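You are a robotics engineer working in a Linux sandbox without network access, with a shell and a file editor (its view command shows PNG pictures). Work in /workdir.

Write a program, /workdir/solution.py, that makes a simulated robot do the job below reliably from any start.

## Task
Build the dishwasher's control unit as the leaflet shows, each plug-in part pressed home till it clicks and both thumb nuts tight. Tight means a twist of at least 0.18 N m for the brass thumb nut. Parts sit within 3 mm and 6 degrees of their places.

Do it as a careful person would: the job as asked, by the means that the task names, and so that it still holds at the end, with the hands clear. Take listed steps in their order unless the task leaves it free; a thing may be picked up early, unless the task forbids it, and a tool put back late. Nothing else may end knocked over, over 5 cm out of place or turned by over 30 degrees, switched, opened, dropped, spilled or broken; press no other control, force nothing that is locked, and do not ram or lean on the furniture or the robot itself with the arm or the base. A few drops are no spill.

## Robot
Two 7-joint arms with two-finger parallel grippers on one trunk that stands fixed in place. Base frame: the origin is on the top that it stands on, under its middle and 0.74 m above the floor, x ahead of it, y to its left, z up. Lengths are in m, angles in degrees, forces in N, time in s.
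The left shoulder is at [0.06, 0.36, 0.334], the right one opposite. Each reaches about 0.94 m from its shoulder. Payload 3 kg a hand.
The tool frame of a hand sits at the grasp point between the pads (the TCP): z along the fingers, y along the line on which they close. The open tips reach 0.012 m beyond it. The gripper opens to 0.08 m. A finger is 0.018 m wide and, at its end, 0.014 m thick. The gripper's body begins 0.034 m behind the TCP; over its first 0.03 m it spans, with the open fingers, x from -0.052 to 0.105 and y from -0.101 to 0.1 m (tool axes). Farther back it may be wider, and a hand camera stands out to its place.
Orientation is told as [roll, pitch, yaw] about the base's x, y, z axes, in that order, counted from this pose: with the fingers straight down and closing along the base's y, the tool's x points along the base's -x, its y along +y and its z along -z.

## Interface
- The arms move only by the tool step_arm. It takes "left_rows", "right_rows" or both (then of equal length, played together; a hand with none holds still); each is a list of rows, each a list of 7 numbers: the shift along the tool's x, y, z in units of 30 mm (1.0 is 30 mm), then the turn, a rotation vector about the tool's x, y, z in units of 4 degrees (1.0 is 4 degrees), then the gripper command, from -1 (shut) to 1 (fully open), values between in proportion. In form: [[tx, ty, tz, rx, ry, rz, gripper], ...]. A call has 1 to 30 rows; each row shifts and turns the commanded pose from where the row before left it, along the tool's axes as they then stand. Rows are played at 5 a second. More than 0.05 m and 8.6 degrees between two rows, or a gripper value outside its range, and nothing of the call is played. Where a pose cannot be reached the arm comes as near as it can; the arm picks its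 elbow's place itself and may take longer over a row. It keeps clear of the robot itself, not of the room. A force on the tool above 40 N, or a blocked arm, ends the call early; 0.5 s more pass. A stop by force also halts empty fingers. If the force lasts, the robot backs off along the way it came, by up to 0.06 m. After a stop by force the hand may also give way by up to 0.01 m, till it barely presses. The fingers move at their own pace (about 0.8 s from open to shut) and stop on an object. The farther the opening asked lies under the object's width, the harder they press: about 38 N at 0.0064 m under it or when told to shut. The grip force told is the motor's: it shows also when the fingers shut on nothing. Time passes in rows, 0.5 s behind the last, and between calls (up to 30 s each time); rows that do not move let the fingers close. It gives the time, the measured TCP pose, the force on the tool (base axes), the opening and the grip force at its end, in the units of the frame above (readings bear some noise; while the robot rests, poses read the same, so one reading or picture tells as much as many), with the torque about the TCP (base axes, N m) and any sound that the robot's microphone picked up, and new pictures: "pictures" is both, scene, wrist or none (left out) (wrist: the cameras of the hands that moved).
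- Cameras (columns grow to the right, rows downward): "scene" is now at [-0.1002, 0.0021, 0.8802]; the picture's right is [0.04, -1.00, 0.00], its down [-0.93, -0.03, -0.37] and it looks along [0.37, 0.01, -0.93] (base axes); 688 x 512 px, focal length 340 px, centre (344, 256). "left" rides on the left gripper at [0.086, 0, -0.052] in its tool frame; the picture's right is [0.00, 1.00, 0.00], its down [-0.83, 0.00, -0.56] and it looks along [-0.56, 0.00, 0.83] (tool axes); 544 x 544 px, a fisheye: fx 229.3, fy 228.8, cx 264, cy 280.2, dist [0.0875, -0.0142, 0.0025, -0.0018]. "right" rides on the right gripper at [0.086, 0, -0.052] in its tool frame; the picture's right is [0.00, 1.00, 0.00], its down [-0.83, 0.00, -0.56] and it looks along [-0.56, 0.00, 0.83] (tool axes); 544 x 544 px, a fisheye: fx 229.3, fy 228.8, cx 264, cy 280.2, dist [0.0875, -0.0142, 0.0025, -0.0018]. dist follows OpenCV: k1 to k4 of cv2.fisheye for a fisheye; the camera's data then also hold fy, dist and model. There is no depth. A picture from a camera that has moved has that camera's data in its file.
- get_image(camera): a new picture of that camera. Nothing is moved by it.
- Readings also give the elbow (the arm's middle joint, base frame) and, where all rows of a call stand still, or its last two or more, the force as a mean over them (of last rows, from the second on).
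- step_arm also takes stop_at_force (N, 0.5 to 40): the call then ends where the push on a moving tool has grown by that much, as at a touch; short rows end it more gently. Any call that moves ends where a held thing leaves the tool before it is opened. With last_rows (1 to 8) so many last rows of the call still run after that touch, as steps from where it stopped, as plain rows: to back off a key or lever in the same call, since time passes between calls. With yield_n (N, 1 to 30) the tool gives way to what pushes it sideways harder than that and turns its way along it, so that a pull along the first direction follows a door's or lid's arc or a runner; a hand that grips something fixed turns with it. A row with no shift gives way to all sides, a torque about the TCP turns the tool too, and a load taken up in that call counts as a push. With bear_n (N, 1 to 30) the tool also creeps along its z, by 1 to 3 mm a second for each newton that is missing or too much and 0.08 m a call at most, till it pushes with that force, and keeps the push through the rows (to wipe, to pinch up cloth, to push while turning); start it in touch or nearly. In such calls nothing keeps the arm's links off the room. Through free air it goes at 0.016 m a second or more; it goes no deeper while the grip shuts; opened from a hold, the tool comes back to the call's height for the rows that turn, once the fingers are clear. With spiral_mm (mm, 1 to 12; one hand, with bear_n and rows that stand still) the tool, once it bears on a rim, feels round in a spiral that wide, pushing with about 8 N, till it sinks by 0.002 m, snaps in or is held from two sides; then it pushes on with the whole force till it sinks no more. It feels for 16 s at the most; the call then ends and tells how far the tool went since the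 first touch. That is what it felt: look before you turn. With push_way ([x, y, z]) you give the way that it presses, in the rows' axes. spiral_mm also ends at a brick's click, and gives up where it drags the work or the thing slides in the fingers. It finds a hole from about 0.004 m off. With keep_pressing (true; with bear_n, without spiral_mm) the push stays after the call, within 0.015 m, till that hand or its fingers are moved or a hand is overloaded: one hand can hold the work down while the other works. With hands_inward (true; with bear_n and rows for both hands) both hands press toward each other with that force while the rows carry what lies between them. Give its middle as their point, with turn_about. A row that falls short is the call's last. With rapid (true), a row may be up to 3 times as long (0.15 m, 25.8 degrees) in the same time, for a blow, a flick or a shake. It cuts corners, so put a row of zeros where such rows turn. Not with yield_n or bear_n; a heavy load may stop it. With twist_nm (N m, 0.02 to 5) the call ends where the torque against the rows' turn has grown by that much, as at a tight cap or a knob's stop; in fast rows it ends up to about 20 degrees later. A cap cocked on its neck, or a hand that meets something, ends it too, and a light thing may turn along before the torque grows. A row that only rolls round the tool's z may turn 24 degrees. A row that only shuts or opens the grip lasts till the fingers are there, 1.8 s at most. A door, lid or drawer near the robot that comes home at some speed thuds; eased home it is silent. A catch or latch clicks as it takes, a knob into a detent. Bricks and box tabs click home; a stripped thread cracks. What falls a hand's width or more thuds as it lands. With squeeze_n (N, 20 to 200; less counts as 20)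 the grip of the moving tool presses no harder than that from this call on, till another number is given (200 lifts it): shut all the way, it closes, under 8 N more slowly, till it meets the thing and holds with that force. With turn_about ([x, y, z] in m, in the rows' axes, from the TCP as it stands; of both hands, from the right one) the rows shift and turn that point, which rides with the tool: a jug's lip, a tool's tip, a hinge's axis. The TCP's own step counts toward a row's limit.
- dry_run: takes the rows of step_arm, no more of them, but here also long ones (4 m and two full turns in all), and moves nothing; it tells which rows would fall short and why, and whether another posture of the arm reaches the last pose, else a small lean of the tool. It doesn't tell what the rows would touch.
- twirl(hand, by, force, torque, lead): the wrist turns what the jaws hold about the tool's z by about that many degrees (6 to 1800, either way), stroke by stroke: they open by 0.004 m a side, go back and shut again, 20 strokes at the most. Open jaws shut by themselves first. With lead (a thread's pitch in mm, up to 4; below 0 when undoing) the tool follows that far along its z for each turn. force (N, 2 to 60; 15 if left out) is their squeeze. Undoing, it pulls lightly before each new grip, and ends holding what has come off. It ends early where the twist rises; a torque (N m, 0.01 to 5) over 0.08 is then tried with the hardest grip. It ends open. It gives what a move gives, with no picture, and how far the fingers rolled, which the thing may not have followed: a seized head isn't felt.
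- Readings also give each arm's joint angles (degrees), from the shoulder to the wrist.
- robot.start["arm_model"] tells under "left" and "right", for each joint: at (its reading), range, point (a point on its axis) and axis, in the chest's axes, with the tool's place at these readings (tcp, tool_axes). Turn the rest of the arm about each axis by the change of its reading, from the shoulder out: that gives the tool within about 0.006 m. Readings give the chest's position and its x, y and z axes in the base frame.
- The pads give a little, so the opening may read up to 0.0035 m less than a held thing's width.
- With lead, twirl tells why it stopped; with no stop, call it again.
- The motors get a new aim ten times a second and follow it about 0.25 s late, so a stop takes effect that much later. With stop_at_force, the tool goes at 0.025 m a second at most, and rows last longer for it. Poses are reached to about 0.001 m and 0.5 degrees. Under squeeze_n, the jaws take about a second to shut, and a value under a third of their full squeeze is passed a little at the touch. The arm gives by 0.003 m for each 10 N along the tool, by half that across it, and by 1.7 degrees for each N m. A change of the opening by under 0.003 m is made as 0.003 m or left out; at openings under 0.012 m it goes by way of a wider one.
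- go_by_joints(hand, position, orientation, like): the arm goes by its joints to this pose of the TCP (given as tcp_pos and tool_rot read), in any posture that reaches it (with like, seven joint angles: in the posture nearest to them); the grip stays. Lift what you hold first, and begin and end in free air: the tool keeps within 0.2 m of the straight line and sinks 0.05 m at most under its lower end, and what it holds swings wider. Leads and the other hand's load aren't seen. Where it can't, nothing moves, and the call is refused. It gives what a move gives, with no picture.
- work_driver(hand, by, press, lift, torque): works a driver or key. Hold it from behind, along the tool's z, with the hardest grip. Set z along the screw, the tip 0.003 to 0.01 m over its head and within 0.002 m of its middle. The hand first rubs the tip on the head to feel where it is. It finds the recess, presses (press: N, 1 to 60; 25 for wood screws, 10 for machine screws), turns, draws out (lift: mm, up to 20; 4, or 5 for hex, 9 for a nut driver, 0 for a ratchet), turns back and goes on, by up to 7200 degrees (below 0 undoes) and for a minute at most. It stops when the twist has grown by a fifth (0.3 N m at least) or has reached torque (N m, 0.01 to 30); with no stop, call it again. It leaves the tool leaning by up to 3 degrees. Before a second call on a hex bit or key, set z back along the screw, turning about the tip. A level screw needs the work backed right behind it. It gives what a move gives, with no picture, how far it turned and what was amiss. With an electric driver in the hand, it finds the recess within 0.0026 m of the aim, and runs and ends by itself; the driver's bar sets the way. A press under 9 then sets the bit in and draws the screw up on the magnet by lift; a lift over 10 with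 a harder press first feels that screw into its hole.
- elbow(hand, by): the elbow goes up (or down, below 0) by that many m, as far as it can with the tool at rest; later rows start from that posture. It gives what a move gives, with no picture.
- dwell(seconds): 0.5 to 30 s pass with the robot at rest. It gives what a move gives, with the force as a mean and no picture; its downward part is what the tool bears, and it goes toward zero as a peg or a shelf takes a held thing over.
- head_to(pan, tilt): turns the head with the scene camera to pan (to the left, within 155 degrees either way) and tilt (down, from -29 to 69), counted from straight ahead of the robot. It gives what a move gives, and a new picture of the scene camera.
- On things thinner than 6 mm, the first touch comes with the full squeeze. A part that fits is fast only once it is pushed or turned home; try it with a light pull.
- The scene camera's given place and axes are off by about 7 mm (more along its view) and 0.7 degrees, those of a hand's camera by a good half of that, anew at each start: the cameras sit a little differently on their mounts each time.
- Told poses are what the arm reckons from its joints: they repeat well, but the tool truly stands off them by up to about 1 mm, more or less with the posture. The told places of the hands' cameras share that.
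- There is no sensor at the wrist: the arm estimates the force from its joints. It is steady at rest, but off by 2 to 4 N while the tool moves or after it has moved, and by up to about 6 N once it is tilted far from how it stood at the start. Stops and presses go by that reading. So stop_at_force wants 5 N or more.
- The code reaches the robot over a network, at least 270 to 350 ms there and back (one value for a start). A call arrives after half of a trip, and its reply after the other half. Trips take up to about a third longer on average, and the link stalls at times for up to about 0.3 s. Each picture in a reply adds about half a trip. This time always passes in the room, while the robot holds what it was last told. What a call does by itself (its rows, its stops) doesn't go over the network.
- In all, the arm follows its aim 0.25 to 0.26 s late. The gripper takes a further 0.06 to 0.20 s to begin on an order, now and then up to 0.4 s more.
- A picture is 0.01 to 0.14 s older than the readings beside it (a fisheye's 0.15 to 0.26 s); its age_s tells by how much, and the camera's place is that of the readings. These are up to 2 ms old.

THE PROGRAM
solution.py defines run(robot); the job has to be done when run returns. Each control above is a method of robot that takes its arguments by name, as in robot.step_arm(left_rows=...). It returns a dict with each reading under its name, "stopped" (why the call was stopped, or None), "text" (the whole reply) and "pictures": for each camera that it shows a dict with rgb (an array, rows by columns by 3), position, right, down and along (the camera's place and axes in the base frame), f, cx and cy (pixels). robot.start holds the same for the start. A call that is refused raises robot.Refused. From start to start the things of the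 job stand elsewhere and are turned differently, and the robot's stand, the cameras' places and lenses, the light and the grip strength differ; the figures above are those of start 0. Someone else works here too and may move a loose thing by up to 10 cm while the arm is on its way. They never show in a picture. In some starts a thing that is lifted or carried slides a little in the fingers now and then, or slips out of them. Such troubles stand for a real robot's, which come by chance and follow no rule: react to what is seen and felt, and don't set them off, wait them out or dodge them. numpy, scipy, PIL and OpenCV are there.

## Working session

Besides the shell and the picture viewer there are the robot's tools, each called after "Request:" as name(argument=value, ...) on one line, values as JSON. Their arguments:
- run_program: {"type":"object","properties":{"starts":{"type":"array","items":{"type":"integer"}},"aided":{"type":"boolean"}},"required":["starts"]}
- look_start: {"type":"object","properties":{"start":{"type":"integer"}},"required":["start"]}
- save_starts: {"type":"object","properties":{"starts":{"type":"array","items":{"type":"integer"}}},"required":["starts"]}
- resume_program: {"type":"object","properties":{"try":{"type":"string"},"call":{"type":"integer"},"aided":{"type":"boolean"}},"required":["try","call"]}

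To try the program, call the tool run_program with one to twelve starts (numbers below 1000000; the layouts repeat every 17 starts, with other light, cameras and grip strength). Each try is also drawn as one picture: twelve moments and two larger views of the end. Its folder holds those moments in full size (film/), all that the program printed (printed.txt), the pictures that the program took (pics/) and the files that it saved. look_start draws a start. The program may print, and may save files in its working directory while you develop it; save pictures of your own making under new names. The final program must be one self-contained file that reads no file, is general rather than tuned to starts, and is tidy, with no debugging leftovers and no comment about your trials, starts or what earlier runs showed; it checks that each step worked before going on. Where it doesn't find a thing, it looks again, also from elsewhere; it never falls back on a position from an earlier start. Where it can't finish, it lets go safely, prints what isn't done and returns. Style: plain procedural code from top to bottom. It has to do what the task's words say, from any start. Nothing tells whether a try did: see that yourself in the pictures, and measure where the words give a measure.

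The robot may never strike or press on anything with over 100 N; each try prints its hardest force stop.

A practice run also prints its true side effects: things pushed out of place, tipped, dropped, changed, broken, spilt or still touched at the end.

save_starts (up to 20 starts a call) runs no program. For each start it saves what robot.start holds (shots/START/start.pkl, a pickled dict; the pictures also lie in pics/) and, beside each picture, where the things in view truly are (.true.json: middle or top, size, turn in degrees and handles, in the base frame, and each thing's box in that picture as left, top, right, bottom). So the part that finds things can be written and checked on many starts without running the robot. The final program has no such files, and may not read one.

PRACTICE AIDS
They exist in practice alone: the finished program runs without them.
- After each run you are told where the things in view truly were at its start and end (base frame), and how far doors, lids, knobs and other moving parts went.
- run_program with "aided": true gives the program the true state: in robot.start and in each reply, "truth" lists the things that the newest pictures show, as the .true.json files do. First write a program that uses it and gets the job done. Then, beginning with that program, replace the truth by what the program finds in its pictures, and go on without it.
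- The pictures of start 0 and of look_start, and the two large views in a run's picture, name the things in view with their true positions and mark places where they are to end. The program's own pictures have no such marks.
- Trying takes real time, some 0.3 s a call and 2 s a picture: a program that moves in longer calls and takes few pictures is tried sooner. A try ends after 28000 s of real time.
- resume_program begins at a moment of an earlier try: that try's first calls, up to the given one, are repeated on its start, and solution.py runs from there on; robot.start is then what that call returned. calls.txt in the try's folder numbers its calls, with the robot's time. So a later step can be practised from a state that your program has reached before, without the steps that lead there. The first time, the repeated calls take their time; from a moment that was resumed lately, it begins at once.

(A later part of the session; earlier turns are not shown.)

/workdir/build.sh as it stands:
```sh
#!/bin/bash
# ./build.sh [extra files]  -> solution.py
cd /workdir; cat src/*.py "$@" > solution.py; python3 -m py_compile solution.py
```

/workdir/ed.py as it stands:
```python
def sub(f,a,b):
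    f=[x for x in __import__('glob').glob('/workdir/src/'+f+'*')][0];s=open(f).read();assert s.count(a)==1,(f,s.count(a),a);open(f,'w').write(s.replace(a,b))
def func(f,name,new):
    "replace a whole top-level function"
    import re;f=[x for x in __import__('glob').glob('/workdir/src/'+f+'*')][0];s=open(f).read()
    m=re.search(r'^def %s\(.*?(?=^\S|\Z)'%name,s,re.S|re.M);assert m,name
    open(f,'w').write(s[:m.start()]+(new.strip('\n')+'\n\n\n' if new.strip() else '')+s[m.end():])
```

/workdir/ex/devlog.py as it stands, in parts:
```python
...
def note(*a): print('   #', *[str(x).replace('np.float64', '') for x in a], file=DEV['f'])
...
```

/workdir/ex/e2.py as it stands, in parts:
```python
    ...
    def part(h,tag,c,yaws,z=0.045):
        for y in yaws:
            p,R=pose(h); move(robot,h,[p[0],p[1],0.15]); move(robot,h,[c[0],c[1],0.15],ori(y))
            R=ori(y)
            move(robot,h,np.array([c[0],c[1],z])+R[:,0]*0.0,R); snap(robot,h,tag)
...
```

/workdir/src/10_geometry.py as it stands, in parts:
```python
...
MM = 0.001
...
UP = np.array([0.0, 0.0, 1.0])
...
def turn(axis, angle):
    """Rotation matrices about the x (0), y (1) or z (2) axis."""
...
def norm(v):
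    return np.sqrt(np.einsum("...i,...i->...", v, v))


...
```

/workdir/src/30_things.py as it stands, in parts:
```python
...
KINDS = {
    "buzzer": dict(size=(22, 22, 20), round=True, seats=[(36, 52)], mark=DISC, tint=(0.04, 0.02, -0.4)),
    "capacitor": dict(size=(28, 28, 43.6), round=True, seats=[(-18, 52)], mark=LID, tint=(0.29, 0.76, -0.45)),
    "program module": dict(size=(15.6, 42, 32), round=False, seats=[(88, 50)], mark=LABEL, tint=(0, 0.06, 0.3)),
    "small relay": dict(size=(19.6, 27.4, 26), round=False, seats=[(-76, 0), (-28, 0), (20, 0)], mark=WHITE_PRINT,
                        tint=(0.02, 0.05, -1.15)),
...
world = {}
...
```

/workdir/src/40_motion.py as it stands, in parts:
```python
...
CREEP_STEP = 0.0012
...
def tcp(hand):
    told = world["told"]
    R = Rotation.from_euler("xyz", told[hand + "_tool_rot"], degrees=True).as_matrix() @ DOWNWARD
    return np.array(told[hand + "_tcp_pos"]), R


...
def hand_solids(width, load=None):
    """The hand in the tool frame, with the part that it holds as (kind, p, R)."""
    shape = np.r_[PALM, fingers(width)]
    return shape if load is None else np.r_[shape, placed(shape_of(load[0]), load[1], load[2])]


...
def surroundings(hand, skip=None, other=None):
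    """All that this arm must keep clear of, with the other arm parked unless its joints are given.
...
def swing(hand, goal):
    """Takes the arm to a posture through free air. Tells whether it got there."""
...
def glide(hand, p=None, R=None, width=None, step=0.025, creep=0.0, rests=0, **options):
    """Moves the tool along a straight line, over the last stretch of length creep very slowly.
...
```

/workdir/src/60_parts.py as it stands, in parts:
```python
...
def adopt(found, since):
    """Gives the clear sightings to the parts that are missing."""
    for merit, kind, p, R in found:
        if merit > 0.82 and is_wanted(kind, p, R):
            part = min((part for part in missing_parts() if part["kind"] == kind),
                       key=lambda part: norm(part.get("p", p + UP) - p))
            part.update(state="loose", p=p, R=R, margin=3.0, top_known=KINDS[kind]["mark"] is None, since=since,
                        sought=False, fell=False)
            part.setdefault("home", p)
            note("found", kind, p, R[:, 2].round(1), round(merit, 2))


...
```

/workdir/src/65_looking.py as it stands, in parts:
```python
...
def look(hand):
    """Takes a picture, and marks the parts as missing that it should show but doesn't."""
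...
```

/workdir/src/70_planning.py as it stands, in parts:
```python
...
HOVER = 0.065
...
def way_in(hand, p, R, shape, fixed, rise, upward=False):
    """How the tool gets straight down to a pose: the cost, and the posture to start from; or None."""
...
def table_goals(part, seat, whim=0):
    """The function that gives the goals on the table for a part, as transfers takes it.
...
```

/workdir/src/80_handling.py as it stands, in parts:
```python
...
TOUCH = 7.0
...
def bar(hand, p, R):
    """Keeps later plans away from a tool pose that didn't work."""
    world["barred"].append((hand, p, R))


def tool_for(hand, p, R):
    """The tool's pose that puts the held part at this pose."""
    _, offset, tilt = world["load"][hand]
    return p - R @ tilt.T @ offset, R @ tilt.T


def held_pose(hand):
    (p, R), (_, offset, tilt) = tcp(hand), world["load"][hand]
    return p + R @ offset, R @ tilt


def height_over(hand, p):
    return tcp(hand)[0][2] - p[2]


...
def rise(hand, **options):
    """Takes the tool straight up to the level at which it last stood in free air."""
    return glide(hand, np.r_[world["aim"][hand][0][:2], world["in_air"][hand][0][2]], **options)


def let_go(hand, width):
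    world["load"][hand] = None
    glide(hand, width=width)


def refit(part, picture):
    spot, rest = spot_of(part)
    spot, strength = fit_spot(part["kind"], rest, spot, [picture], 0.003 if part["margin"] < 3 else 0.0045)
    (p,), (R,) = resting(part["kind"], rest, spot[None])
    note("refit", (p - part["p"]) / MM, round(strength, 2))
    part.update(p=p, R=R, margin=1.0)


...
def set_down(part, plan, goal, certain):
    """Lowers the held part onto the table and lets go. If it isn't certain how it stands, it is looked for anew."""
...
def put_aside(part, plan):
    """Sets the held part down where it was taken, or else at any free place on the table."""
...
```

```bash
cd /workdir && cat src/80_handling.py src/90_run.py ex/devlog.py
```

```text
# ---------------------------------------------------------------- handling the parts

TOUCH = 7.0
PRESSES = (14.0, 22.0, 30.0)
PITCH = 1.0 * MM
TIGHT = 0.28


def bar(hand, p, R):
    """Keeps later plans away from a tool pose that didn't work."""
    world["barred"].append((hand, p, R))


def tool_for(hand, p, R):
    """The tool's pose that puts the held part at this pose."""
    _, offset, tilt = world["load"][hand]
    return p - R @ tilt.T @ offset, R @ tilt.T


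def held_pose(hand):
    (p, R), (_, offset, tilt) = tcp(hand), world["load"][hand]
    return p + R @ offset, R @ tilt


def height_over(hand, p):
    return tcp(hand)[0][2] - p[2]


def snapped(reply):
    return any(sound in str(reply.get("heard")) for sound in ("snap", "click"))


def rise(hand, **options):
    """Takes the tool straight up to the level at which it last stood in free air."""
    return glide(hand, np.r_[world["aim"][hand][0][:2], world["in_air"][hand][0][2]], **options)


def let_go(hand, width):
    world["load"][hand] = None
    glide(hand, width=width)


def refit(part, picture):
    spot, rest = spot_of(part)
    spot, strength = fit_spot(part["kind"], rest, spot, [picture], 0.003 if part["margin"] < 3 else 0.0045)
    (p,), (R,) = resting(part["kind"], rest, spot[None])
    note("refit", (p - part["p"]) / MM, round(strength, 2))
    part.update(p=p, R=R, margin=1.0)


def take_hold(part, plan):
    """Brings the fingers round a part and shuts them. Tells whether they hold it."""
    hand, (p, R), (p0, R0) = plan["hand"], plan["grasp"], (part["p"], part["R"])
    carried = hand_solids(plan["width"], plan["load"])
    if not route(hand, plan["before"], plan["after"], carried, surroundings(hand, part)) or not travel(hand, plan["before"]):
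        note("no route")
        bar(hand, p, R)
        return False
    above = world["in_air"][hand]
    glide(hand, width=plan["gap"])
    picture = look(hand)
    if part["state"] == "loose":
        refit(part, picture)
    change = part["R"] @ R0.T
    if part["state"] == "missing" or norm(part["p"] - p0) > 0.005 or norm(spin_of(change)) > 8:
        return False
    p, R = part["p"] + change @ (p - p0), change @ R
    if not glide(hand, p + 0.6 * (above[0] - p), R, stop_at_force=TOUCH)["stopped"]:
        glide(hand, p, R, step=0.004, creep=0.004, stop_at_force=TOUCH)
    if norm(tcp(hand)[0] - p) > (0.006 if plan["rough"] else 0.003):
        note("blocked", (tcp(hand)[0] - p) / MM)
        glide(hand, *above)
        bar(hand, p, R)
        part["state"] = "missing" if part["state"] == "astray" else "loose"
        return False
    glide(hand, width=0)
    if not (0.008 if plan["rough"] else plan["width"] - 0.005) < opening(hand) < plan["width"] + 0.004:
        note("wrong width", opening(hand))
        glide(hand, width=plan["gap"])
        glide(hand, *above)
        bar(hand, p, R)
        part["state"] = "missing"
        return False
    (p, R), tilt = tcp(hand), plan["load"][2]
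    world["load"][hand] = (part["kind"], R.T @ (part["p"] - p) * [1, 0, 1], tilt)
    part.update(state="held", R=R @ tilt)
    return True


def set_down(part, plan, goal, certain):
    """Lowers the held part onto the table and lets go. If it isn't certain how it stands, it is looked for anew."""
    hand = plan["hand"]
    p, R = tool_for(hand, *goal)
    glide(hand, np.r_[p[:2], tcp(hand)[0][2]], R)
    if not glide(hand, p + 0.012 * UP, stop_at_force=TOUCH)["stopped"]:
        glide(hand, p - 0.003 * UP, step=CREEP_STEP, stop_at_force=5)
    note("down", (tcp(hand)[0] - p) / MM)
    tipped = (goal[1].T @ UP) @ (part["R"].T @ UP) < 0.7
    part.update(state="loose" if certain else "missing", p=np.r_[held_pose(hand)[0][:2], goal[0][2]], R=goal[1],
                margin=2.0, since=world["taken"], top_known=not (tipped and KINDS[part["kind"]]["mark"]), fell=False)
    let_go(hand, plan["width"] + 0.01)
    glide(hand, *world["in_air"][hand]) if norm(world["in_air"][hand][0][:2] - p[:2]) > 0.02 else rise(hand)
    picture = look(hand)
    if part["state"] == "loose":
        refit(part, picture)


def push(hand, force, **options):
    """Bears straight down with this force. Tells whether something snapped in."""
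    return snapped(glide(hand, rests=6, bear_n=force, push_way=(-UP @ tcp(hand)[1]).tolist(), **options))


def lower(hand, p, R, entry):
    """Lowers the held part towards the tool position p till it touches; its hole begins at entry above p.

    Tells whether the part snapped in."""
    glide(hand, np.r_[p[:2], tcp(hand)[0][2]], R)
    reply = glide(hand, p + (entry + 0.008) * UP, step=0.012, stop_at_force=TOUCH)
    if not reply["stopped"]:
        reply = glide(hand, p - 0.003 * UP, step=0.0015 if entry < 0.03 else 0.003, stop_at_force=TOUCH)
    note("first stop", (tcp(hand)[0] - p) / MM)
    return snapped(reply)


def feel_in(hand, p, heights):
    """Feels for the hole in a narrow and then a wide spiral, while the tool stays over these heights above p.

    Tells whether the part snapped in."""
    for width, height in zip((4, 8), heights):
        if height_over(hand, p) > height and push(hand, PRESSES[0], spiral_mm=width):
            return True
        note("spiral", (tcp(hand)[0] - p) / MM)
    return False


def plug_in(part, plan, p, R):
    """Presses the held part into its socket till it snaps, at need with the finger tips from above."""
    hand, entry = plan["hand"], RIM_TOP - BOARD_TOP
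    home = lower(hand, p, R, entry) or (height_over(hand, p) < entry - 0.0013 and push(hand, PRESSES[0]))
    home = home or feel_in(hand, p, [entry - 0.0022, entry - 0.0015])
    if not home and height_over(hand, p) > entry + 0.006:
        return False
    home = home or any(push(hand, force) for force in PRESSES[1:])
    note("pressed", home, (tcp(hand)[0] - p) / MM)
    if not home and height_over(hand, p) > entry - 0.0015:
        return False
    top = seat_pose(part["kind"], plan["seat"])[0] + size_of(part["kind"])[2] / 2 * UP
    grip, load, level = tcp(hand), world["load"][hand], world["in_air"][hand][0][2]
    let_go(hand, plan["width"] + 0.004)
    rise(hand)
    if not home:
        glide(hand, np.r_[top[:2], level], tool(heading(-R[:, 0])), width=0.006)
        home = snapped(glide(hand, top + 0.011 * UP, step=0.004, creep=0.012, stop_at_force=TOUCH))
        home = home or any(push(hand, force) for force in PRESSES)
        note("finger tips", home, (tcp(hand)[0] - top) / MM)
        rise(hand)
    if not home:
        glide(hand, np.r_[grip[0][:2], level], grip[1], width=plan["width"] + 0.005)
        glide(hand, grip[0], step=0.004, stop_at_force=TOUCH)
        glide(hand, width=0)
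        world["load"][hand] = load
        home = holds_fast(plan)
    return home


def holds_fast(plan):
    """Pulls lightly at a part in its socket. If it stays, it is pressed home and let go."""
    hand = plan["hand"]
    if not glide(hand, tcp(hand)[0] + 0.008 * UP, step=0.001, stop_at_force=6)["stopped"]:
        return False
    note("holds fast")
    push(hand, PRESSES[1])
    let_go(hand, plan["width"] + 0.004)
    rise(hand)
    return True


def slip_over(part, plan, p, R):
    """Lowers the held spacer or guard over the studs and lets go. Tells whether it is down."""
    hand, entry = plan["hand"], STUD_TOP - LEVELS.get(part["kind"], BOARD_TOP)
    lower(hand, p, R, entry)
    feel_in(hand, p, [0.006, 0.006])
    if not -0.0025 < height_over(hand, p) < 0.01:
        return False
    let_go(hand, plan["width"] + 0.006)
    rise(hand)
    return True


def screw_on(part, plan, p, R):
    """Sets the held nut on its stud and turns it down. Tells whether it is tight."""
    hand = plan["hand"]
    lower(hand, p, R, STUD_TOP - LEVELS["thumb nut"])
    feel_in(hand, p, [0.011, 0.014])
    if not 0.003 < height_over(hand, p) < 0.014:
        return False
    start, turns, tight = tcp(hand)[0], 0.0, False
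    world["load"][hand] = None
    for _ in range(14):
        reply = command("twirl", hand=hand, by=540, lead=PITCH / MM, torque=TIGHT)
        turns += reply.get("fingers rolled", 0) / 360
        tight = "torque" in str(reply["stopped"]) and turns > 4.5
        note("twirl", round(turns, 1), (tcp(hand)[0] - p) / MM)
        world["aim"][hand] = tcp(hand)
        glide(hand, np.r_[start[:2], np.clip(start[2] - turns * PITCH, p[2], p[2] + 0.007)], R, plan["width"] + 0.012)
        if tight:
            break
    rise(hand)
    return tight


def check_board(picture):
    """Corrects the board's place by this picture. Tells whether it shows the board well enough."""
    for reach in (0.005, 0.012):
        spot = locate_board(picture, world["board"], reach)
        note("board", None if spot is None else (spot - world["board"]) / [MM, MM, 1])
        if spot is not None:
            set_board(spot)
            return True
    return False


def put_in(part, plan):
    """Fits the held part. If that fails, it is lifted off again."""
    hand, kind, yaw = plan["hand"], part["kind"], world["board"][2]
    if not (check_board(look(hand)) or world["board_checked"] or kind == "thumb nut"):
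        return
    goal = seat_pose(kind, plan["seat"])[0], turn(2, world["board"][2] - yaw) @ plan["goal"][1]
    fitting = {"spacer": slip_over, "guard": slip_over, "thumb nut": screw_on}.get(kind, plug_in)
    if fitting(part, plan, *tool_for(hand, *goal)):
        part.update(state="fitted", p=goal[0], R=goal[1], margin=0.3)
        check_board(look(hand))
    elif world["load"][hand]:
        rise(hand, step=0.012)
    else:
        part.update(state="missing", p=goal[0], fell=True)


def put_aside(part, plan):
    """Sets the held part down where it was taken, or else at any free place on the table."""
    hand, (_, offset, tilt) = plan["hand"], world["load"][plan["hand"]]
    fixed, shape = surroundings(hand), hand_solids(plan["width"] + 0.01)
    if not part.get("fell") and swing(hand, plan["before"]):
        return set_down(part, plan, (part["p"], part["R"]), False)
    for *middle, yaw, _ in table_goals(part, plan["seat"])(part["R"])[::5]:
        goal = np.array(middle), turn(2, yaw) @ part["R"]
        way = way_in(hand, *tool_for(hand, *goal), shape, fixed, HOVER, True)
        if way and swing(hand, way[1]):
            return set_down(part, plan, goal, False)


def move(part, plan):
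    """Carries out a plan. A part that can't be brought to its goal is put aside; one that slips out is missing."""
    hand, in_socket = plan["hand"], part["state"] == "astray" and plan["final"] and KINDS[part["kind"]]["mark"]
    if not take_hold(part, plan):
        return
    try:
        if in_socket and holds_fast(plan):
            part.update(state="fitted", p=plan["goal"][0], R=plan["goal"][1], margin=0.3)
            return
        glide(hand, *world["in_air"][hand], step=0.012)
        arrived = swing(hand, plan["after"])
        if not arrived:
            bar(hand, *tool_for(hand, *plan["goal"]))
        elif plan["final"]:
            put_in(part, plan)
        else:
            set_down(part, plan, plan["goal"], not plan["rough"])
        if part["state"] == "held":
            note("put back", arrived)
            put_aside(part, plan)
            world["board_checked"] = arrived and find_board_again()
    except Dropped:
        note("lost", held_pose(hand)[0])
        part.update(state="missing", p=held_pose(hand)[0] * [1, 1, 0], fell=True)
        world["load"][hand] = None
        glide(hand, *world["in_air"][hand])
        glide(hand, width=FULL_OPENING)


def plan_rescue(part, seat):
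    """A plan for a part that fell on the board: it is fitted if it stands in its seat, else taken to the table."""
    p, R = seat_pose(part["kind"], seat)
    if norm((part["p"] - p)[:2]) > 0.004 or abs(part["R"][2, 2]) < 0.96 or world["rescues"] > 1:
        return plan_shifting(part, seat)
    world["rescues"] += 1
    if not KINDS[part["kind"]]["round"] and abs(part["R"][:, 0] @ R[:, 0]) < 0.98:
        return plan_shifting(part, seat)
    part.update(p=np.r_[p[:2], part["p"][2]], R=R)
    if part["kind"] in ("spacer", "guard") and norm(part["p"] - p) < 0.006:
        part.update(state="fitted", p=p, margin=0.3)
        return None
    return plan_fitting(part, seat)


def fit(kind, seat):
    """Gets a part of this kind into its seat. Tells whether it is there."""
    world.update(barred=[], board_checked=False, rescues=0)
    for _ in range(30):
        checkpoint()
        find_missing(kind)
        choices = [part for part in world["parts"] if part["kind"] == kind and part["state"] in ("loose", "astray")]
        choices.sort(key=lambda part: (part["state"] == "loose", not is_upright(part),
                                       norm(part["p"] - seat_pose(kind, seat)[0])))
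        for part in choices:
            if part["state"] == "loose" and not part["top_known"]:
                inspect(part)
            planner = {"loose": plan_move, "astray": plan_rescue}.get(part["state"])
            plan = planner and planner(part, seat)
            note("plan", kind, seat, part["p"], part["R"][:, 2].round(1), plan and (plan["hand"], plan["final"], plan["rough"] and "rough", round(plan["cost"], 1)))
            if plan:
                move(part, dict(plan, seat=seat))
            if part["state"] == "fitted":
                return True
            if plan or part["state"] == "missing":
                break
        else:
            if not world["barred"]:
                return False
            world["barred"] = []
        if any(world["load"].values()):
            return False
    return False


# ---------------------------------------------------------------- the job

def run(robot):
    world.clear()
    world.update(robot=robot, told=dict(robot.start), parts=[], board=None, leaflet=None, active="left", pictures=[],
                 taken=0, barred=[], load={hand: None for hand in HANDS}, grip={hand: 1.0 for hand in HANDS},
                 mount={hand: np.zeros(6) for hand in HANDS}, random=np.random.default_rng(1))
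    world.update(aim={hand: tcp(hand) for hand in HANDS}, in_air={hand: tcp(hand) for hand in HANDS})
    world["parts"] = [dict(kind=kind, state="missing") for kind in KINDS for _ in KINDS[kind]["seats"]]
    world["steps"] = [(kind, seat) for kind in KINDS for seat in KINDS[kind]["seats"]]
    if not resume():
        for hand in HANDS:
            p, R = tcp(hand)
            glide(hand, np.r_[p[:2], max(p[2], 0.33)])
        if not take_stock():
            print("Not done: the board and the leaflet could not be found.")
            return
        find_missing()
    while world["steps"] and not enough() and fit(*world["steps"][0]):
        world["steps"].pop(0)
    checkpoint()
    for hand in HANDS:
        park(hand)
    if world["steps"]:
        print("Not done:", ", ".join(kind for kind, _ in world["steps"]))

# ======== dev only
import pickle, os, json, time, glob, traceback
np.set_printoptions(precision=3, suppress=True, linewidth=200)
CFG = json.load(open('/workdir/cfg.json'))
DEV = dict(calls=0, shots={}, f=open('log.txt', 'w', buffering=1), g=open('swings.txt', 'w', buffering=1), t0=time.process_time())
def fmt(v, n): return ','.join('%.*f' % (n, x) for x in v)
def note(*a): print('   #', *[str(x).replace('np.float64', '') for x in a], file=DEV['f'])
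PLAIN = ('stopped', 'text', 'time_s', 'truth', 'pictures', 'chest position', 'chest axes', 'head pan, tilt', 'taken')
def short(t): return t.split('(')[0] + 'touch' if 'changed by as much' in t else t
class Spy:
    def __init__(s, robot): s.r = robot; s.Refused = robot.Refused; s.start = robot.start
    def __getattr__(s, name):
        def call(**a):
            DEV['calls'] += 1
            h = a.get('hand') or a.get('camera') or ('left' if 'left_rows' in a else 'right')
            q0 = joints(h)
            def swung(ok, q1):
                if name == 'go_by_joints': print(json.dumps([DEV['calls'], h, ok, list(q0), a['like'], list(q1), list(joints(OTHER[h])), opening(h)]), file=DEV['g'])
            try: r = getattr(s.r, name)(**a)
            except s.Refused as e:
                swung(0, q0); print(DEV['calls'], name, h, 'REFUSED', str(e)[:150], fmt(q0, 0), '->', fmt(a.get('like', []), 0), file=DEV['f']); raise
            swung(1, r.get(h + '_joint angles'))
            if name == 'get_image':
                rec = dict(shot=r['pictures'][h], hand=h, q={k: joints(k) for k in HANDS}, w=opening(h), tcp=tcp(h), load=world['load'][h], truth=r.get('truth'), board=world['board'], leaflet=world['leaflet'], mount=world['mount'], parts=[dict(p) for p in world['parts']], steps=list(world['steps']), call=DEV['calls'])
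                os.makedirs('shots', exist_ok=True); fn = os.path.abspath('shots/%03d.pkl' % world['taken']); pickle.dump(rec, open(fn, 'wb')); DEV['shots'][world['taken']] = fn
                print(DEV['calls'], 'pic', world['taken'], h, file=DEV['f']); return r
            rows = a.get(h + '_rows'); opts = ' '.join('%s=%s' % (k[:6], v) for k, v in a.items() if k not in ('hand', 'position', 'orientation', 'like') and not k.endswith('rows'))
            extra = {k: v for k, v in r.items() if k not in PLAIN and not k.startswith(('left_', 'right_')) and 'joints allow' not in k and not k.startswith('stopped in')}
            if 'time_s' in r:
                print(DEV['calls'], '%.0fs' % r['time_s'], name[:5], h[0], (len(rows), round(rows[-1][6], 2)) if rows else '', opts or '', 'p', fmt(np.array(r[h + '_tcp_pos']) * 1000, 1), 'r', fmt(r[h + '_tool_rot'], 1), 'F', fmt(r[h + '_force'], 0), 'T', fmt(r[h + '_wrist_torque'], 2), 'w %.1f' % (r[h + '_grip_width'] * 1000), 'STOP: %s' % short(r['stopped']) if r['stopped'] else '', extra or '', file=DEV['f'])
            else: print(DEV['calls'], name, r['text'][:200], file=DEV['f'])
            return r
        return call
def checkpoint():
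    w = {k: v for k, v in world.items() if k not in ('robot', 'pictures', 'bare_board')}
    w['pictures'] = [p['number'] for p in world['pictures']]
    os.makedirs('cp', exist_ok=True); pickle.dump((w, DEV['shots'], DEV['calls']), open('cp/%04d.pkl' % DEV['calls'], 'wb'))
    note('checkpoint call', DEV['calls'], 'cpu %.0f' % (time.process_time() - DEV['t0']), world['steps'][:1])
def bare(shots):
    world['bare_board'] = []; world.setdefault('in_air', dict(world['aim']))
    for n in range(14, 24):
        r = pickle.load(open(shots[n], 'rb')); p = picture_from(r['shot'], r['hand'], r['q'], r['w']); p['number'] = n; world['bare_board'].append(p)
    if 'at_first' not in world:
        w = pickle.load(open(sorted(glob.glob(os.path.dirname(shots[14]) + '/../cp/*.pkl'))[0], 'rb'))[0]; keep = world['parts']; world['parts'] = w['parts']; world['at_first'] = w['board'], part_solids(); world['parts'] = keep
def resume():
    if not CFG.get('resume') or world['told']['time_s'] < 1: return False
    w, DEV['shots'], DEV['calls'] = pickle.load(open('/workdir/runs/' + CFG['resume'], 'rb'))
    numbers = w.pop('pictures'); told = world['told']; world.update(w); world['told'].update({k: v for k, v in told.items() if k != 'pictures'})
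    for n in numbers:
        r = pickle.load(open(DEV['shots'][n], 'rb')); p = picture_from(r['shot'], r['hand'], r['q'], r['w']); p['number'] = n; world['pictures'].append(p)
    bare(DEV['shots'])
    if 'only' in CFG: world['steps'] = [s for s in world['steps'] if s[0] in CFG['only']]
    return True
def enough():
    DEV['n'] = DEV.get('n', 0) + 1
    return DEV['n'] > CFG.get('count', 99)
_run = run
def run(robot):
    try: _run(Spy(robot))
    except Exception: traceback.print_exc(file=DEV['f']); print(traceback.format_exc()[-600:])
    print('t', world['told']['time_s'], 'cpu %.0f' % (time.process_time() - DEV['t0']))

_put_in = put_in
def put_in(part, plan):
    "dev: drop the part over the board on purpose"
    key = (part['kind'], plan['seat'])
    if CFG.get('drop') and DEV.setdefault('dropped', []).count(key) < CFG['drop']:
        DEV['dropped'].append(key); h = plan['hand']; g = np.random.default_rng(DEV['calls'])
        if g.random() < .6: glide(h, tcp(h)[0] + np.r_[g.normal(size=2) * .02, .02])
        load = world['load'][h]; let_go(h, plan['width'] + .012); world['load'][h] = load; note('DROP'); glide(h, width=0)
    return _put_in(part, plan)
```

```bash
cd /workdir && cat ed.py && cat > /tmp/e1.py <<'EOF'
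import sys; sys.path.insert(0,'/workdir')
from ed import *
func('80','set_down','''def set_down(part, plan, goal, certain):
    """Lowers the held part onto the table and lets go; if something is in the way, it is lifted again.

    If it isn't certain how the part then stands, it is looked for anew."""
    hand, above = plan["hand"], world["in_air"][plan["hand"]]
    p, R = tool_for(hand, *goal)
    glide(hand, np.r_[p[:2], tcp(hand)[0][2]], R)
    if not glide(hand, p + 0.012 * UP, stop_at_force=TOUCH)["stopped"]:
        glide(hand, p - 0.003 * UP, step=CREEP_STEP, stop_at_force=5)
    note("down", (tcp(hand)[0] - p) / MM)
    if height_over(hand, p) > (0.008 if certain else 0.02):
        bar(hand, p, R)
        rise(hand)
        return
    tipped = (goal[1].T @ UP) @ (part["R"].T @ UP) < 0.7
    part.update(state="loose" if certain else "missing", p=np.r_[held_pose(hand)[0][:2], goal[0][2]], R=goal[1],
                margin=2.0, since=world["taken"], top_known=not (tipped and KINDS[part["kind"]]["mark"]), fell=False)
    let_go(hand, plan["width"] + 0.01)
    if norm(above[0][:2] - p[:2]) > 0.02:
        glide(hand, *above)
    else:
        rise(hand)
    picture = look(hand)
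    if part["state"] == "loose":
        refit(part, picture)
''')
func('80','put_aside','''def put_aside(part, plan):
    """Sets the held part down where it was taken, or else at any free place on the table."""
    hand, shape = plan["hand"], hand_solids(plan["width"] + 0.01)
    if not part.get("fell") and swing(hand, plan["before"]):
        set_down(part, plan, (part["p"], part["R"]), False)
    for *middle, yaw, _ in table_goals(part, plan["seat"], 2)(part["R"])[::5] if part["state"] == "held" else []:
        goal = np.array(middle), turn(2, yaw) @ part["R"]
        way = way_in(hand, *tool_for(hand, *goal), shape, surroundings(hand), HOVER, True)
        if way and swing(hand, way[1]):
            set_down(part, plan, goal, False)
        if part["state"] != "held":
            return
''')
sub('60','merit > 0.82','merit > 0.88')
EOF
python3 /tmp/e1.py && echo '{}' > cfg.json && ./build.sh ex/devlog.py && echo built
```

```text
def sub(f,a,b):
    f=[x for x in __import__('glob').glob('/workdir/src/'+f+'*')][0];s=open(f).read();assert s.count(a)==1,(f,s.count(a),a);open(f,'w').write(s.replace(a,b))
def func(f,name,new):
    "replace a whole top-level function"
    import re;f=[x for x in __import__('glob').glob('/workdir/src/'+f+'*')][0];s=open(f).read()
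    m=re.search(r'^def %s\(.*?(?=^\S|\Z)'%name,s,re.S|re.M);assert m,name
    open(f,'w').write(s[:m.start()]+(new.strip('\n')+'\n\n\n' if new.strip() else '')+s[m.end():])
built
```

Request:
run_program(starts=[53,40,52,50,21])

```text
start 53: the program ran to its end; ended at 1843 s after 698 calls; force stops 0; side effects: none; picture: runs/017_start53/film.png
truly, at the start (base frame, m): control board chassis middle [0.233, 0.064, 0.042], turned -2.0 degrees; spacer post middle [0.4, 0.219, 0.026], turned 42.0 degrees; spacer post middle [0.453, 0.296, 0.026], turned 5.0 degrees; splash guard middle [0.449, -0.013, 0.012], turned -96.0 degrees; small relay middle [0.228, 0.257, 0.01], turned -88.0 degrees; small relay middle [0.334, 0.496, 0.01], turned 115.0 degrees; small relay middle [0.023, 0.183, 0.01], turned 97.0 degrees; heater relay middle [0.295, 0.312, 0.016], turned 28.0 degrees; red fuse plug middle [0.344, -0.08, 0.007], turned 128.0 degrees; yellow fuse plug middle [0.408, -0.205, 0.007], turned 174.0 degrees; white jumper middle [0.172, -0.234, 0.008], turned -74.0 degrees; blue jumper middle [0.287, -0.084, 0.008], turned 143.0 degrees; program module middle [0.379, 0.308, 0.008], turned -156.0 degrees; capacitor can middle [0.299, -0.234, 0.014], turned 125.0 degrees; round buzzer middle [0.311, -0.292, 0.01], turned -20.0 degrees; brass thumb nut middle [0.501, -0.274, 0.007], turned 166.0 degrees
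truly, at the end (base frame, m): control board chassis middle [0.228, 0.059, 0.042], turned -2.0 degrees; spacer post middle [0.102, 0.064, 0.038], turned 25.0 degrees; spacer post middle [0.354, 0.055, 0.038], turned -28.0 degrees; splash guard middle [0.228, 0.06, 0.076], turned -2.0 degrees; small relay middle [0.153, 0.062, 0.026], turned -2.0 degrees; small relay middle [0.249, 0.058, 0.026], turned -2.0 degrees; small relay middle [0.2, 0.06, 0.026], turned 179.0 degrees; heater relay middle [0.306, 0.056, 0.028], turned -2.0 degrees; red fuse plug middle [0.147, 0.012, 0.025], turned -2.0 degrees; yellow fuse plug middle [0.191, 0.01, 0.025], turned -2.0 degrees; white jumper middle [0.253, 0.008, 0.028], turned -2.0 degrees; blue jumper middle [0.301, 0.007, 0.028], turned -2.0 degrees; program module middle [0.318, 0.106, 0.028], turned -1.0 degrees; capacitor can middle [0.213, 0.112, 0.034], turned 13.0 degrees; round buzzer middle [0.266, 0.11, 0.022], turned 8.0 degrees; brass thumb nut middle [0.354, 0.055, 0.074], turned -161.0 degrees
t 1843.2 cpu 148

start 40: the program ran to its end; ended at 1740 s after 759 calls; force stops 0; side effects: none; picture: runs/017_start40/film.png
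truly, at the start (base frame, m): control board chassis middle [0.241, 0.156, 0.042], turned 2.0 degrees; spacer post middle [0.358, 0.398, 0.026], turned 82.0 degrees; splash guard middle [0.465, 0.0, 0.012], turned -91.0 degrees; small relay middle [0.461, 0.188, 0.01], turned 92.0 degrees; small relay middle [0.433, 0.306, 0.01], turned -120.0 degrees; small relay middle [0.37, 0.505, 0.01], turned -29.0 degrees; heater relay middle [0.296, 0.394, 0.016], turned -92.0 degrees; red fuse plug middle [0.32, -0.35, 0.007], turned 179.0 degrees; yellow fuse plug middle [0.223, -0.168, 0.007], turned -14.0 degrees; white jumper middle [0.252, -0.28, 0.008], turned 109.0 degrees; blue jumper middle [0.194, -0.067, 0.008], turned -42.0 degrees; program module middle [0.501, 0.362, 0.008], turned 94.0 degrees; capacitor can middle [0.17, -0.274, 0.014], turned -59.0 degrees; round buzzer middle [0.316, -0.001, 0.01], turned 51.0 degrees; brass thumb nut middle [0.296, -0.123, 0.007], turned 134.0 degrees; brass thumb nut middle [0.423, -0.252, 0.007], turned -97.0 degrees
truly, at the end (base frame, m): control board chassis middle [0.241, 0.156, 0.042], turned 2.0 degrees; spacer post middle [0.171, 0.354, 0.026], turned -166.0 degrees; spacer post middle [0.358, 0.398, 0.026], turned 82.0 degrees; splash guard middle [0.465, 0.0, 0.012], turned -91.0 degrees; small relay middle [0.461, 0.188, 0.01], turned 92.0 degrees; small relay middle [0.433, 0.306, 0.01], turned -120.0 degrees; small relay middle [0.37, 0.505, 0.01], turned -29.0 degrees; heater relay middle [0.296, 0.394, 0.016], turned -92.0 degrees; red fuse plug middle [0.32, -0.35, 0.007], turned 179.0 degrees; yellow fuse plug middle [0.223, -0.168, 0.007], turned -14.0 degrees; white jumper middle [0.252, -0.28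, 0.008], turned 109.0 degrees; blue jumper middle [0.194, -0.067, 0.008], turned -42.0 degrees; program module middle [0.501, 0.362, 0.008], turned 94.0 degrees; capacitor can middle [0.17, -0.274, 0.014], turned -59.0 degrees; round buzzer middle [0.34, -0.046, 0.011], turned 90.0 degrees; brass thumb nut middle [0.296, -0.123, 0.007], turned 134.0 degrees
Not done: buzzer, capacitor, program module, small relay, small relay, small relay, heater relay, yellow fuse, red fuse, blue jumper, white jumper, spacer, spacer, guard, thumb nut, thumb nut
t 1739.8 cpu 171

start 52: the program ran to its end; ended at 2107 s after 767 calls; force stops 0; side effects: none; picture: runs/017_start52/film.png
truly, at the start (base frame, m): control board chassis middle [0.298, -0.002, 0.042], turned 96.0 degrees; spacer post middle [0.349, 0.237, 0.026], turned 155.0 degrees; spacer post middle [0.423, 0.27, 0.026], turned -23.0 degrees; splash guard middle [0.46, -0.026, 0.012], turned -91.0 degrees; small relay middle [0.467, 0.191, 0.01], turned -78.0 degrees; small relay middle [0.168, -0.024, 0.01], turned 96.0 degrees; red fuse plug middle [0.177, -0.3, 0.007], turned 29.0 degrees; yellow fuse plug middle [0.415, -0.311, 0.007], turned -62.0 degrees; white jumper middle [0.212, -0.221, 0.008], turned 68.0 degrees; blue jumper middle [0.362, -0.291, 0.008], turned 122.0 degrees; program module middle [0.391, 0.19, 0.008], turned 83.0 degrees; capacitor can middle [0.227, -0.485, 0.014], turned -58.0 degrees; round buzzer middle [0.457, -0.373, 0.01], turned -11.0 degrees; brass thumb nut middle [0.402, -0.223, 0.007], turned 164.0 degrees; brass thumb nut middle [0.494, -0.272, 0.007], turned -80.0 degrees; control unit leaflet middle [0.614, -0.02, 0.133], turned -90.0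 degrees
truly, at the end (base frame, m): control board chassis middle [0.296, -0.004, 0.042], turned 95.0 degrees; spacer post middle [0.307, -0.13, 0.038], turned 179.0 degrees; spacer post middle [0.285, 0.121, 0.038], turned 27.0 degrees; splash guard middle [0.296, -0.004, 0.076], turned -85.0 degrees; small relay middle [0.298, -0.032, 0.026], turned -85.0 degrees; small relay middle [0.303, -0.08, 0.026], turned 94.0 degrees; small relay middle [0.294, 0.016, 0.026], turned 96.0 degrees; heater relay middle [0.289, 0.073, 0.028], turned -85.0 degrees; red fuse plug middle [0.353, -0.08, 0.025], turned 95.0 degrees; yellow fuse plug middle [0.349, -0.036, 0.025], turned 95.0 degrees; white jumper middle [0.343, 0.026, 0.028], turned -85.0 degrees; blue jumper middle [0.339, 0.074, 0.028], turned 95.0 degrees; program module middle [0.238, 0.079, 0.028], turned 95.0 degrees; capacitor can middle [0.246, -0.027, 0.034], turned 41.0 degrees; round buzzer middle [0.241, 0.027, 0.022], turned 45.0 degrees; brass thumb nut middle [0.307, -0.13, 0.074], turned 140.0 degrees
t 2106.9 cpu 167

start 50: the program ran to its end; ended at 5060 s after 1896 calls; force stops 9, the hardest at 172 N; side effects: none; picture: runs/017_start50/film.png
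truly, at the start (base frame, m): control board chassis middle [0.223, -0.063, 0.042], turned 137.0 degrees; spacer post middle [-0.091, -0.038, 0.026], turned -43.0 degrees; spacer post middle [-0.082, 0.199, 0.026], turned -163.0 degrees; splash guard middle [0.343, 0.032, 0.012], turned -44.0 degrees; small relay middle [0.024, 0.096, 0.01], turned 20.0 degrees; small relay middle [0.001, 0.167, 0.01], turned 143.0 degrees; small relay middle [0.184, 0.186, 0.01], turned 27.0 degrees; heater relay middle [0.073, 0.047, 0.016], turned 29.0 degrees; red fuse plug middle [0.306, -0.322, 0.007], turned -140.0 degrees; yellow fuse plug middle [0.575, -0.101, 0.007], turned -92.0 degrees; white jumper middle [0.138, -0.228, 0.008], turned 33.0 degrees; blue jumper middle [0.468, -0.097, 0.008], turned 66.0 degrees; program module middle [0.068, 0.183, 0.008], turned 100.0 degrees; capacitor can middle [0.493, -0.277, 0.014], turned 121.0 degrees; round buzzer middle [0.481, -0.441, 0.01], turned -26.0 degrees; brass thumb nut middle [0.429, -0.199, 0.007], turned 12.0 degrees
truly, at the end (base frame, m): control board chassis middle [0.285, -0.078, 0.042], turned 151.0 degrees; spacer post middle [0.395, -0.14, 0.038], turned 108.0 degrees; spacer post middle [0.175, -0.017, 0.038], turned -89.0 degrees; splash guard middle [0.286, -0.077, 0.076], turned 151.0 degrees; small relay middle [0.309, -0.092, 0.026], turned -29.0 degrees; small relay middle [0.267, -0.069, 0.026], turned -29.0 degrees; small relay middle [0.351, -0.115, 0.026], turned -29.0 degrees; heater relay middle [0.217, -0.04, 0.028], turned 151.0 degrees; red fuse plug middle [0.379, -0.074, 0.025], turned -29.0 degrees; yellow fuse plug middle [0.341, -0.052, 0.025], turned -29.0 degrees; white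 jumper middle [0.287, -0.022, 0.028], turned -29.0 degrees; blue jumper middle [0.245, 0.001, 0.028], turned 151.0 degrees; program module middle [0.184, -0.079, 0.029], turned -29.0 degrees; capacitor can middle [0.275, -0.132, 0.034], turned 178.0 degrees; round buzzer middle [0.228, -0.106, 0.022], turned 24.0 degrees; brass thumb nut middle [0.395, -0.14, 0.074], turned -22.0 degrees
Not done: thumb nut
t 5059.6 cpu 863

start 21: the program ran to its end; ended at 1867 s after 671 calls; force stops 0; side effects: none; picture: runs/017_start21/film.png
truly, at the start (base frame, m): control board chassis middle [0.305, 0.08, 0.042], turned -90.0 degrees; spacer post middle [0.223, 0.498, 0.026], turned -111.0 degrees; spacer post middle [0.162, 0.15, 0.026], turned 37.0 degrees; splash guard middle [0.452, 0.056, 0.012], turned -90.0 degrees; small relay middle [0.303, 0.321, 0.01], turned 7.0 degrees; small relay middle [0.403, 0.392, 0.01], turned 90.0 degrees; small relay middle [0.325, 0.413, 0.01], turned -134.0 degrees; heater relay middle [0.463, 0.262, 0.016], turned 80.0 degrees; red fuse plug middle [0.181, -0.091, 0.007], turned 47.0 degrees; yellow fuse plug middle [0.373, -0.184, 0.007], turned 83.0 degrees; white jumper middle [0.147, -0.227, 0.008], turned -49.0 degrees; blue jumper middle [0.232, -0.143, 0.008], turned 4.0 degrees; program module middle [0.193, 0.271, 0.008], turned 147.0 degrees; capacitor can middle [0.123, -0.002, 0.014], turned -6.0 degrees; round buzzer middle [0.323, -0.207, 0.01], turned 46.0 degrees; brass thumb nut middle [0.131, 0.088, 0.007], turned 128.0 degrees
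truly, at the end (base frame, m): control board chassis middle [0.306, 0.075, 0.042], turned -90.0 degrees; spacer post middle [0.306, -0.051, 0.038], turned 110.0 degrees; spacer post middle [0.305, 0.201, 0.038], turned 8.0 degrees; splash guard middle [0.305, 0.075, 0.076], turned -89.0 degrees; small relay middle [0.306, 0.151, 0.026], turned -90.0 degrees; small relay middle [0.306, 0.103, 0.026], turned 90.0 degrees; small relay middle [0.306, 0.055, 0.026], turned 91.0 degrees; heater relay middle [0.306, -0.003, 0.028], turned 90.0 degrees; red fuse plug middle [0.255, 0.155, 0.025], turned -90.0 degrees; yellow fuse plug middle [0.255, 0.111, 0.025], turned 90.0 degrees; white jumper middle [0.256, 0.049, 0.028], turned -91.0 degrees; blue jumper middle [0.256, 0.001, 0.028], turned -90.0 degrees; program module middle [0.356, -0.012, 0.028], turned -90.0 degrees; capacitor can middle [0.358, 0.094, 0.034], turned 95.0 degrees; round buzzer middle [0.358, 0.04, 0.022], turned 53.0 degrees; brass thumb nut middle [0.305, 0.201, 0.074], turned 71.0 degrees
t 1866.9 cpu 126
```

```bash
cd /workdir && cat lg.sh && ./lg.sh 017_start40 170 | head -90
```

```text
#!/bin/bash
# lg.sh run [width] -> notes, hard stops and sounds only
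grep -E "#|STOP|heard|REFUSED|Error|File" runs/$1/log.txt | grep -vE "checkpoint|touch $|touch \{'stops|# (refit|down|board \[)" | sed -E "s/ r [-0-9.,]+ F/ F/; s/ T [-0-9.,]+//; s/push_w=\[[^]]*\]//; s/ +/ /g; s/'stops so far[^}]*//" | cut -c1-${2:-200}
 # found small relay [0.433 0.307 0.01 ] [0.5 0.8 0. ] 1.6
 # found small relay [0.371 0.504 0.01 ] [-0.9 0.5 0. ] 1.59
 # found small relay [0.462 0.189 0.01 ] [1. 0. 0.] 1.55
 # found red fuse [ 0.321 -0.351 0.006] [ 1. -0. 0.] 1.53
 # found program module [0.5 0.363 0.008] [-0.1 1. 0. ] 1.48
 # found yellow fuse [ 0.223 -0.168 0.006] [-1. 0.2 0. ] 1.47
 # found white jumper [ 0.253 -0.284 0.007] [-0.4 0.9 0. ] 1.46
 # found blue jumper [ 0.191 -0.063 0.007] [0.7 0.7 0. ] 1.45
 # found guard [0.465 0. 0.014] [0. 0. 1.] 1.4
 # found thumb nut [ 0.425 -0.252 0.006] [0. 0. 1.] 1.37
 # found buzzer [ 0.316 -0. 0.01 ] [0. 0. 1.] 1.36
 # found spacer [0.357 0.398 0.026] [0. 0. 1.] 1.35
 # found thumb nut [ 0.297 -0.123 0.006] [0. 0. 1.] 1.35
 # found heater relay [0.296 0.395 0.015] [0. 0. 1.] 1.34
 # found spacer [0.171 0.354 0.026] [0. 0. 1.] 1.3
 # found capacitor [ 0.17 -0.274 0.014] [-0.5 0.8 0. ] 1.14
 # plan buzzer (36, 52) [ 0.316 -0.002 0.01 ] [0. 0. 1.] ('right', True, False, (1.8))
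 # first stop [0.165 0.452 4.999]
 # spiral [0.065 0.452 4.999]
 # spiral [0.065 0.452 4.999]
 # pressed False [ 0.565 -0.248 2.399]
 # finger tips False [0.683 0.664 3.9 ]
 # lost [0.276 0.21 0.033]
 # stray buzzer [0.245 0.191 0.023] [0.8 0.6 0.08] 3.2 0.75 [29, 30, 31, 32, 33, 34, 35, 36, 37, 38]
 # plan buzzer (36, 52) [0.245 0.191 0.023] [0.8 0.6 0.1] ('right', False, 'rough', (2.3))
 # found buzzer [ 0.341 -0.021 0.011] [-0. 1. 0.] 1.17
 # plan buzzer (36, 52) [ 0.341 -0.022 0.011] [-0.1 1. 0. ] ('right', False, False, (6.1))
 # plan buzzer (36, 52) [ 0.318 -0.004 0.01 ] [-0. 0. -1.] ('left', False, False, (3.3))
 # plan buzzer (36, 52) [ 0.34 -0.049 0.011] [ 0.1 1. -0. ] ('right', False, False, (3.5))
 # plan buzzer (36, 52) [ 0.32 -0.008 0.01 ] [-0. -0. -1.] ('left', False, False, (3.3))
 # plan buzzer (36, 52) [ 0.341 -0.052 0.011] [-0. 1. -0.] ('right', False, False, (3.5))
 # plan buzzer (36, 52) [ 0.317 -0.002 0.01 ] [ 0. -0. -1.] ('left', False, False, (3.3))
 # plan buzzer (36, 52) [ 0.341 -0.052 0.011] [ 0.1 1. -0. ] ('right', False, False, (3.5))
 # plan buzzer (36, 52) [0.316 0. 0.01 ] [-0. -0. -1.] ('left', False, False, (3.2))
 # plan buzzer (36, 52) [ 0.341 -0.049 0.011] [-0. 1. -0.] ('right', False, False, (3.5))
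 # plan buzzer (36, 52) [ 0.317 -0.002 0.01 ] [ 0. -0. -1.] ('left', False, False, (3.3))
 # plan buzzer (36, 52) [ 0.34 -0.053 0.011] [ 0.1 1. -0. ] ('right', False, False, (3.5))
 # plan buzzer (36, 52) [ 0.316 -0.001 0.01 ] [ 0. -0. -1.] ('left', False, False, (3.3))
 # plan buzzer (36, 52) [ 0.342 -0.05 0.011] [-0. 1. -0.] ('right', False, False, (3.6))
 # plan buzzer (36, 52) [0.315 0.001 0.01 ] [ 0. -0. -1.] ('left', False, False, (3.2))
 # plan buzzer (36, 52) [ 0.341 -0.049 0.011] [-0.1 1. -0. ] ('right', False, False, (3.6))
 # plan buzzer (36, 52) [ 0.317 -0.001 0.01 ] [ 0. -0. -1.] ('left', False, False, (3.3))
 # plan buzzer (36, 52) [ 0.342 -0.049 0.011] [-0. 1. -0.] ('right', False, False, (3.5))
 # plan buzzer (36, 52) [ 0.316 -0.001 0.01 ] [ 0. -0. -1.] ('left', False, False, (3.3))
 # plan buzzer (36, 52) [ 0.341 -0.051 0.011] [-0.1 1. -0. ] ('right', False, False, (3.6))
 # plan buzzer (36, 52) [ 0.317 -0.002 0.01 ] [ 0. -0. -1.] ('left', False, False, (3.3))
 # plan buzzer (36, 52) [ 0.341 -0.049 0.011] [-0. 1. -0.] ('right', False, False, (3.5))
 # plan buzzer (36, 52) [ 0.317 -0.002 0.01 ] [ 0. -0. -1.] ('left', False, False, (3.3))
 # plan buzzer (36, 52) [ 0.341 -0.051 0.011] [-0. 1. -0.] ('right', False, False, (3.5))
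 # plan buzzer (36, 52) [0.313 0.004 0.01 ] [ 0. -0. -1.] ('left', False, False, (3.2))
 # plan buzzer (36, 52) [ 0.341 -0.051 0.011] [-0. 1. -0.] ('right', False, False, (3.6))
 # plan buzzer (36, 52) [ 0.316 -0.002 0.01 ] [ 0. -0. -1.] ('left', False, False, (3.3))
 # plan buzzer (36, 52) [ 0.341 -0.049 0.011] [-0.1 1. -0. ] ('right', False, False, (3.6))
 # plan buzzer (36, 52) [ 0.319 -0.006 0.01 ] [ 0. -0. -1.] ('left', False, False, (3.3))
```

```bash
cd /workdir && grep -n "STOP" runs/017_start50/log.txt | grep -v "touch" | grep -v "torque" | cut -c1-260 | head -40; ls runs/017_start50
```

```text
167:129 289s go_by l   p 328.9,-244.0,115.5 r 1.2,0.0,146.2 F 1,-1,-0 T 0.00,0.04,-0.07 w 0.0 STOP: stopped (left hand): the held thing left the tool; the commanded pose is now the measured one {'stopped (left hand)': 'the held thing left the tool; the command
193:150 336s go_by r   p 497.7,-285.3,204.3 r -0.6,-6.9,163.8 F -1,-1,-0 T 0.16,0.01,0.01 w 0.0 STOP: stopped (right hand): the held thing left the tool; the commanded pose is now the measured one {'heard': 'thud', 'stopped (right hand)': 'the held thing left 
937:726 1781s go_by r   p 404.9,-272.3,90.8 r 0.1,-30.5,84.2 F -0,-2,-3 T 0.29,0.16,-0.18 w 0.0 STOP: stopped (right hand): the held thing left the tool; the commanded pose is now the measured one {'stopped (right hand)': 'the held thing left the tool; the com
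1253:963 2322s go_by r   p 474.2,-283.4,190.1 r 0.2,14.9,37.3 F 0,-1,0 T 0.32,0.03,-0.15 w 0.0 STOP: stopped (right hand): the held thing left the tool; the commanded pose is now the measured one {'heard': 'thud', 'stopped (right hand)': 'the held thing left t
1322:1015 2434s go_by l   p 306.4,-287.9,118.1 r 0.3,37.9,31.1 F -2,-1,-2 T -0.04,-0.19,-0.25 w 0.0 STOP: stopped (left hand): the held thing left the tool; the commanded pose is now the measured one {'stopped (left hand)': 'the held thing left the tool; the c
1522:1155 2777s step_ l (6, -1.0)  p 344.1,33.4,87.3 r 0.0,0.0,45.5 F -2,-0,2 T 0.00,-0.30,-0.22 w 7.8 STOP: stopped in row 6 (left hand): the held thing left the tool; the commanded pose is now the measured one 
1668:1266 3572s go_by l   p 318.9,-147.4,135.0 r 0.0,-0.2,-148.3 F -2,-1,-1 T 0.12,-0.45,-0.03 w 0.0 STOP: stopped (left hand): the held thing left the tool; the commanded pose is now the measured one {'stopped (left hand)': 'the held thing left the tool; the 
1715:1309 3654s step_ l (6, -1.0)  p 328.2,-145.6,131.4 r 0.1,-0.2,148.1 F -2,1,-0 T -0.04,-0.36,-0.18 w 0.0 STOP: stopped in row 5 (left hand): the held thing left the tool; the commanded pose is now the measured one 
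1763:1353 3741s go_by l   p 388.4,-152.3,126.1 r -0.1,0.4,-53.5 F -0,3,-2 T -0.17,-0.29,0.05 w 0.0 STOP: stopped (left hand): the held thing left the tool; the commanded pose is now the measured one {'stopped (left hand)': 'the held thing left the tool; the co
1866:1444 3919s go_by l   p 418.5,-174.5,96.1 r -0.5,-0.2,-165.0 F -1,-1,2 T 0.31,-0.29,-0.09 w 41.1 STOP: stopped (left hand): the force on the tool passed its limit at 82 N (the readings are from after the stop); the commanded pose is now the measured one {'
1868:1446 3922s go_by l   p 419.0,-174.1,96.0 r -0.4,-0.3,-165.0 F -4,-1,2 T 0.11,-0.43,-0.04 w 40.8 STOP: stopped (left hand): the force on the tool passed its limit at 108 N (the readings are from after the stop); the commanded pose is now the measured one {
1870:1448 3924s go_by l   p 418.2,-174.9,96.2 r -0.2,-0.2,-164.9 F -1,0,0 T 0.18,-0.27,-0.08 w 41.1 STOP: stopped (left hand): the force on the tool passed its limit at 113 N (the readings are from after the stop); the commanded pose is now the measured one {'
1872:1450 3927s go_by l   p 418.4,-175.0,96.0 r -0.6,-0.3,-164.8 F -3,-1,3 T 0.22,-0.24,-0.03 w 41.1 STOP: stopped (left hand): the force on the tool passed its limit at 172 N (the readings are from after the stop); the commanded pose is now the measured one {
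1876:1451 3929s go_by l   p 412.2,-176.8,95.5 r -1.1,-0.9,157.6 F -2,-0,2 T 0.25,-0.19,-0.11 w 41.1 STOP: stopped (left hand): the force on the tool passed its limit at 43 N (the readings are from after the stop); the commanded pose is now the measured one {'s
1888:1460 3941s go_by l   p 416.4,-169.5,92.1 r -0.4,-0.1,180.0 F -3,-2,0 T 0.21,-0.41,-0.04 w 41.1 STOP: stopped (left hand): the force on the tool passed its limit at 88 N (the readings are from after the stop); the commanded pose is now the measured one {'s
1890:1462 3944s go_by l   p 414.5,-170.8,92.8 r -0.3,-0.1,-180.0 F -3,-0,4 T 0.39,-0.21,-0.01 w 41.1 STOP: stopped (left hand): the force on the tool passed its limit at 62 N (the readings are from after the stop); the commanded pose is now the measured one {'
1892:1464 3946s go_by l   p 415.4,-169.7,92.8 r -0.4,-0.2,180.0 F -3,0,4 T 0.16,-0.31,-0.06 w 41.1 STOP: stopped (left hand): the force on the tool passed its limit at 84 N (the readings are from after the stop); the commanded pose is now the measured one {'st
1894:1466 3949s go_by l   p 414.8,-170.7,92.9 r -0.5,-0.3,180.0 F -2,-0,4 T 0.38,-0.27,0.03 w 41.4 STOP: stopped (left hand): the force on the tool passed its limit at 73 N (the readings are from after the stop); the commanded pose is now the measured one {'st
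calls.txt
cp
film
film.png
log.txt
pics
printed.txt
shots
solution.py
swings.txt
```

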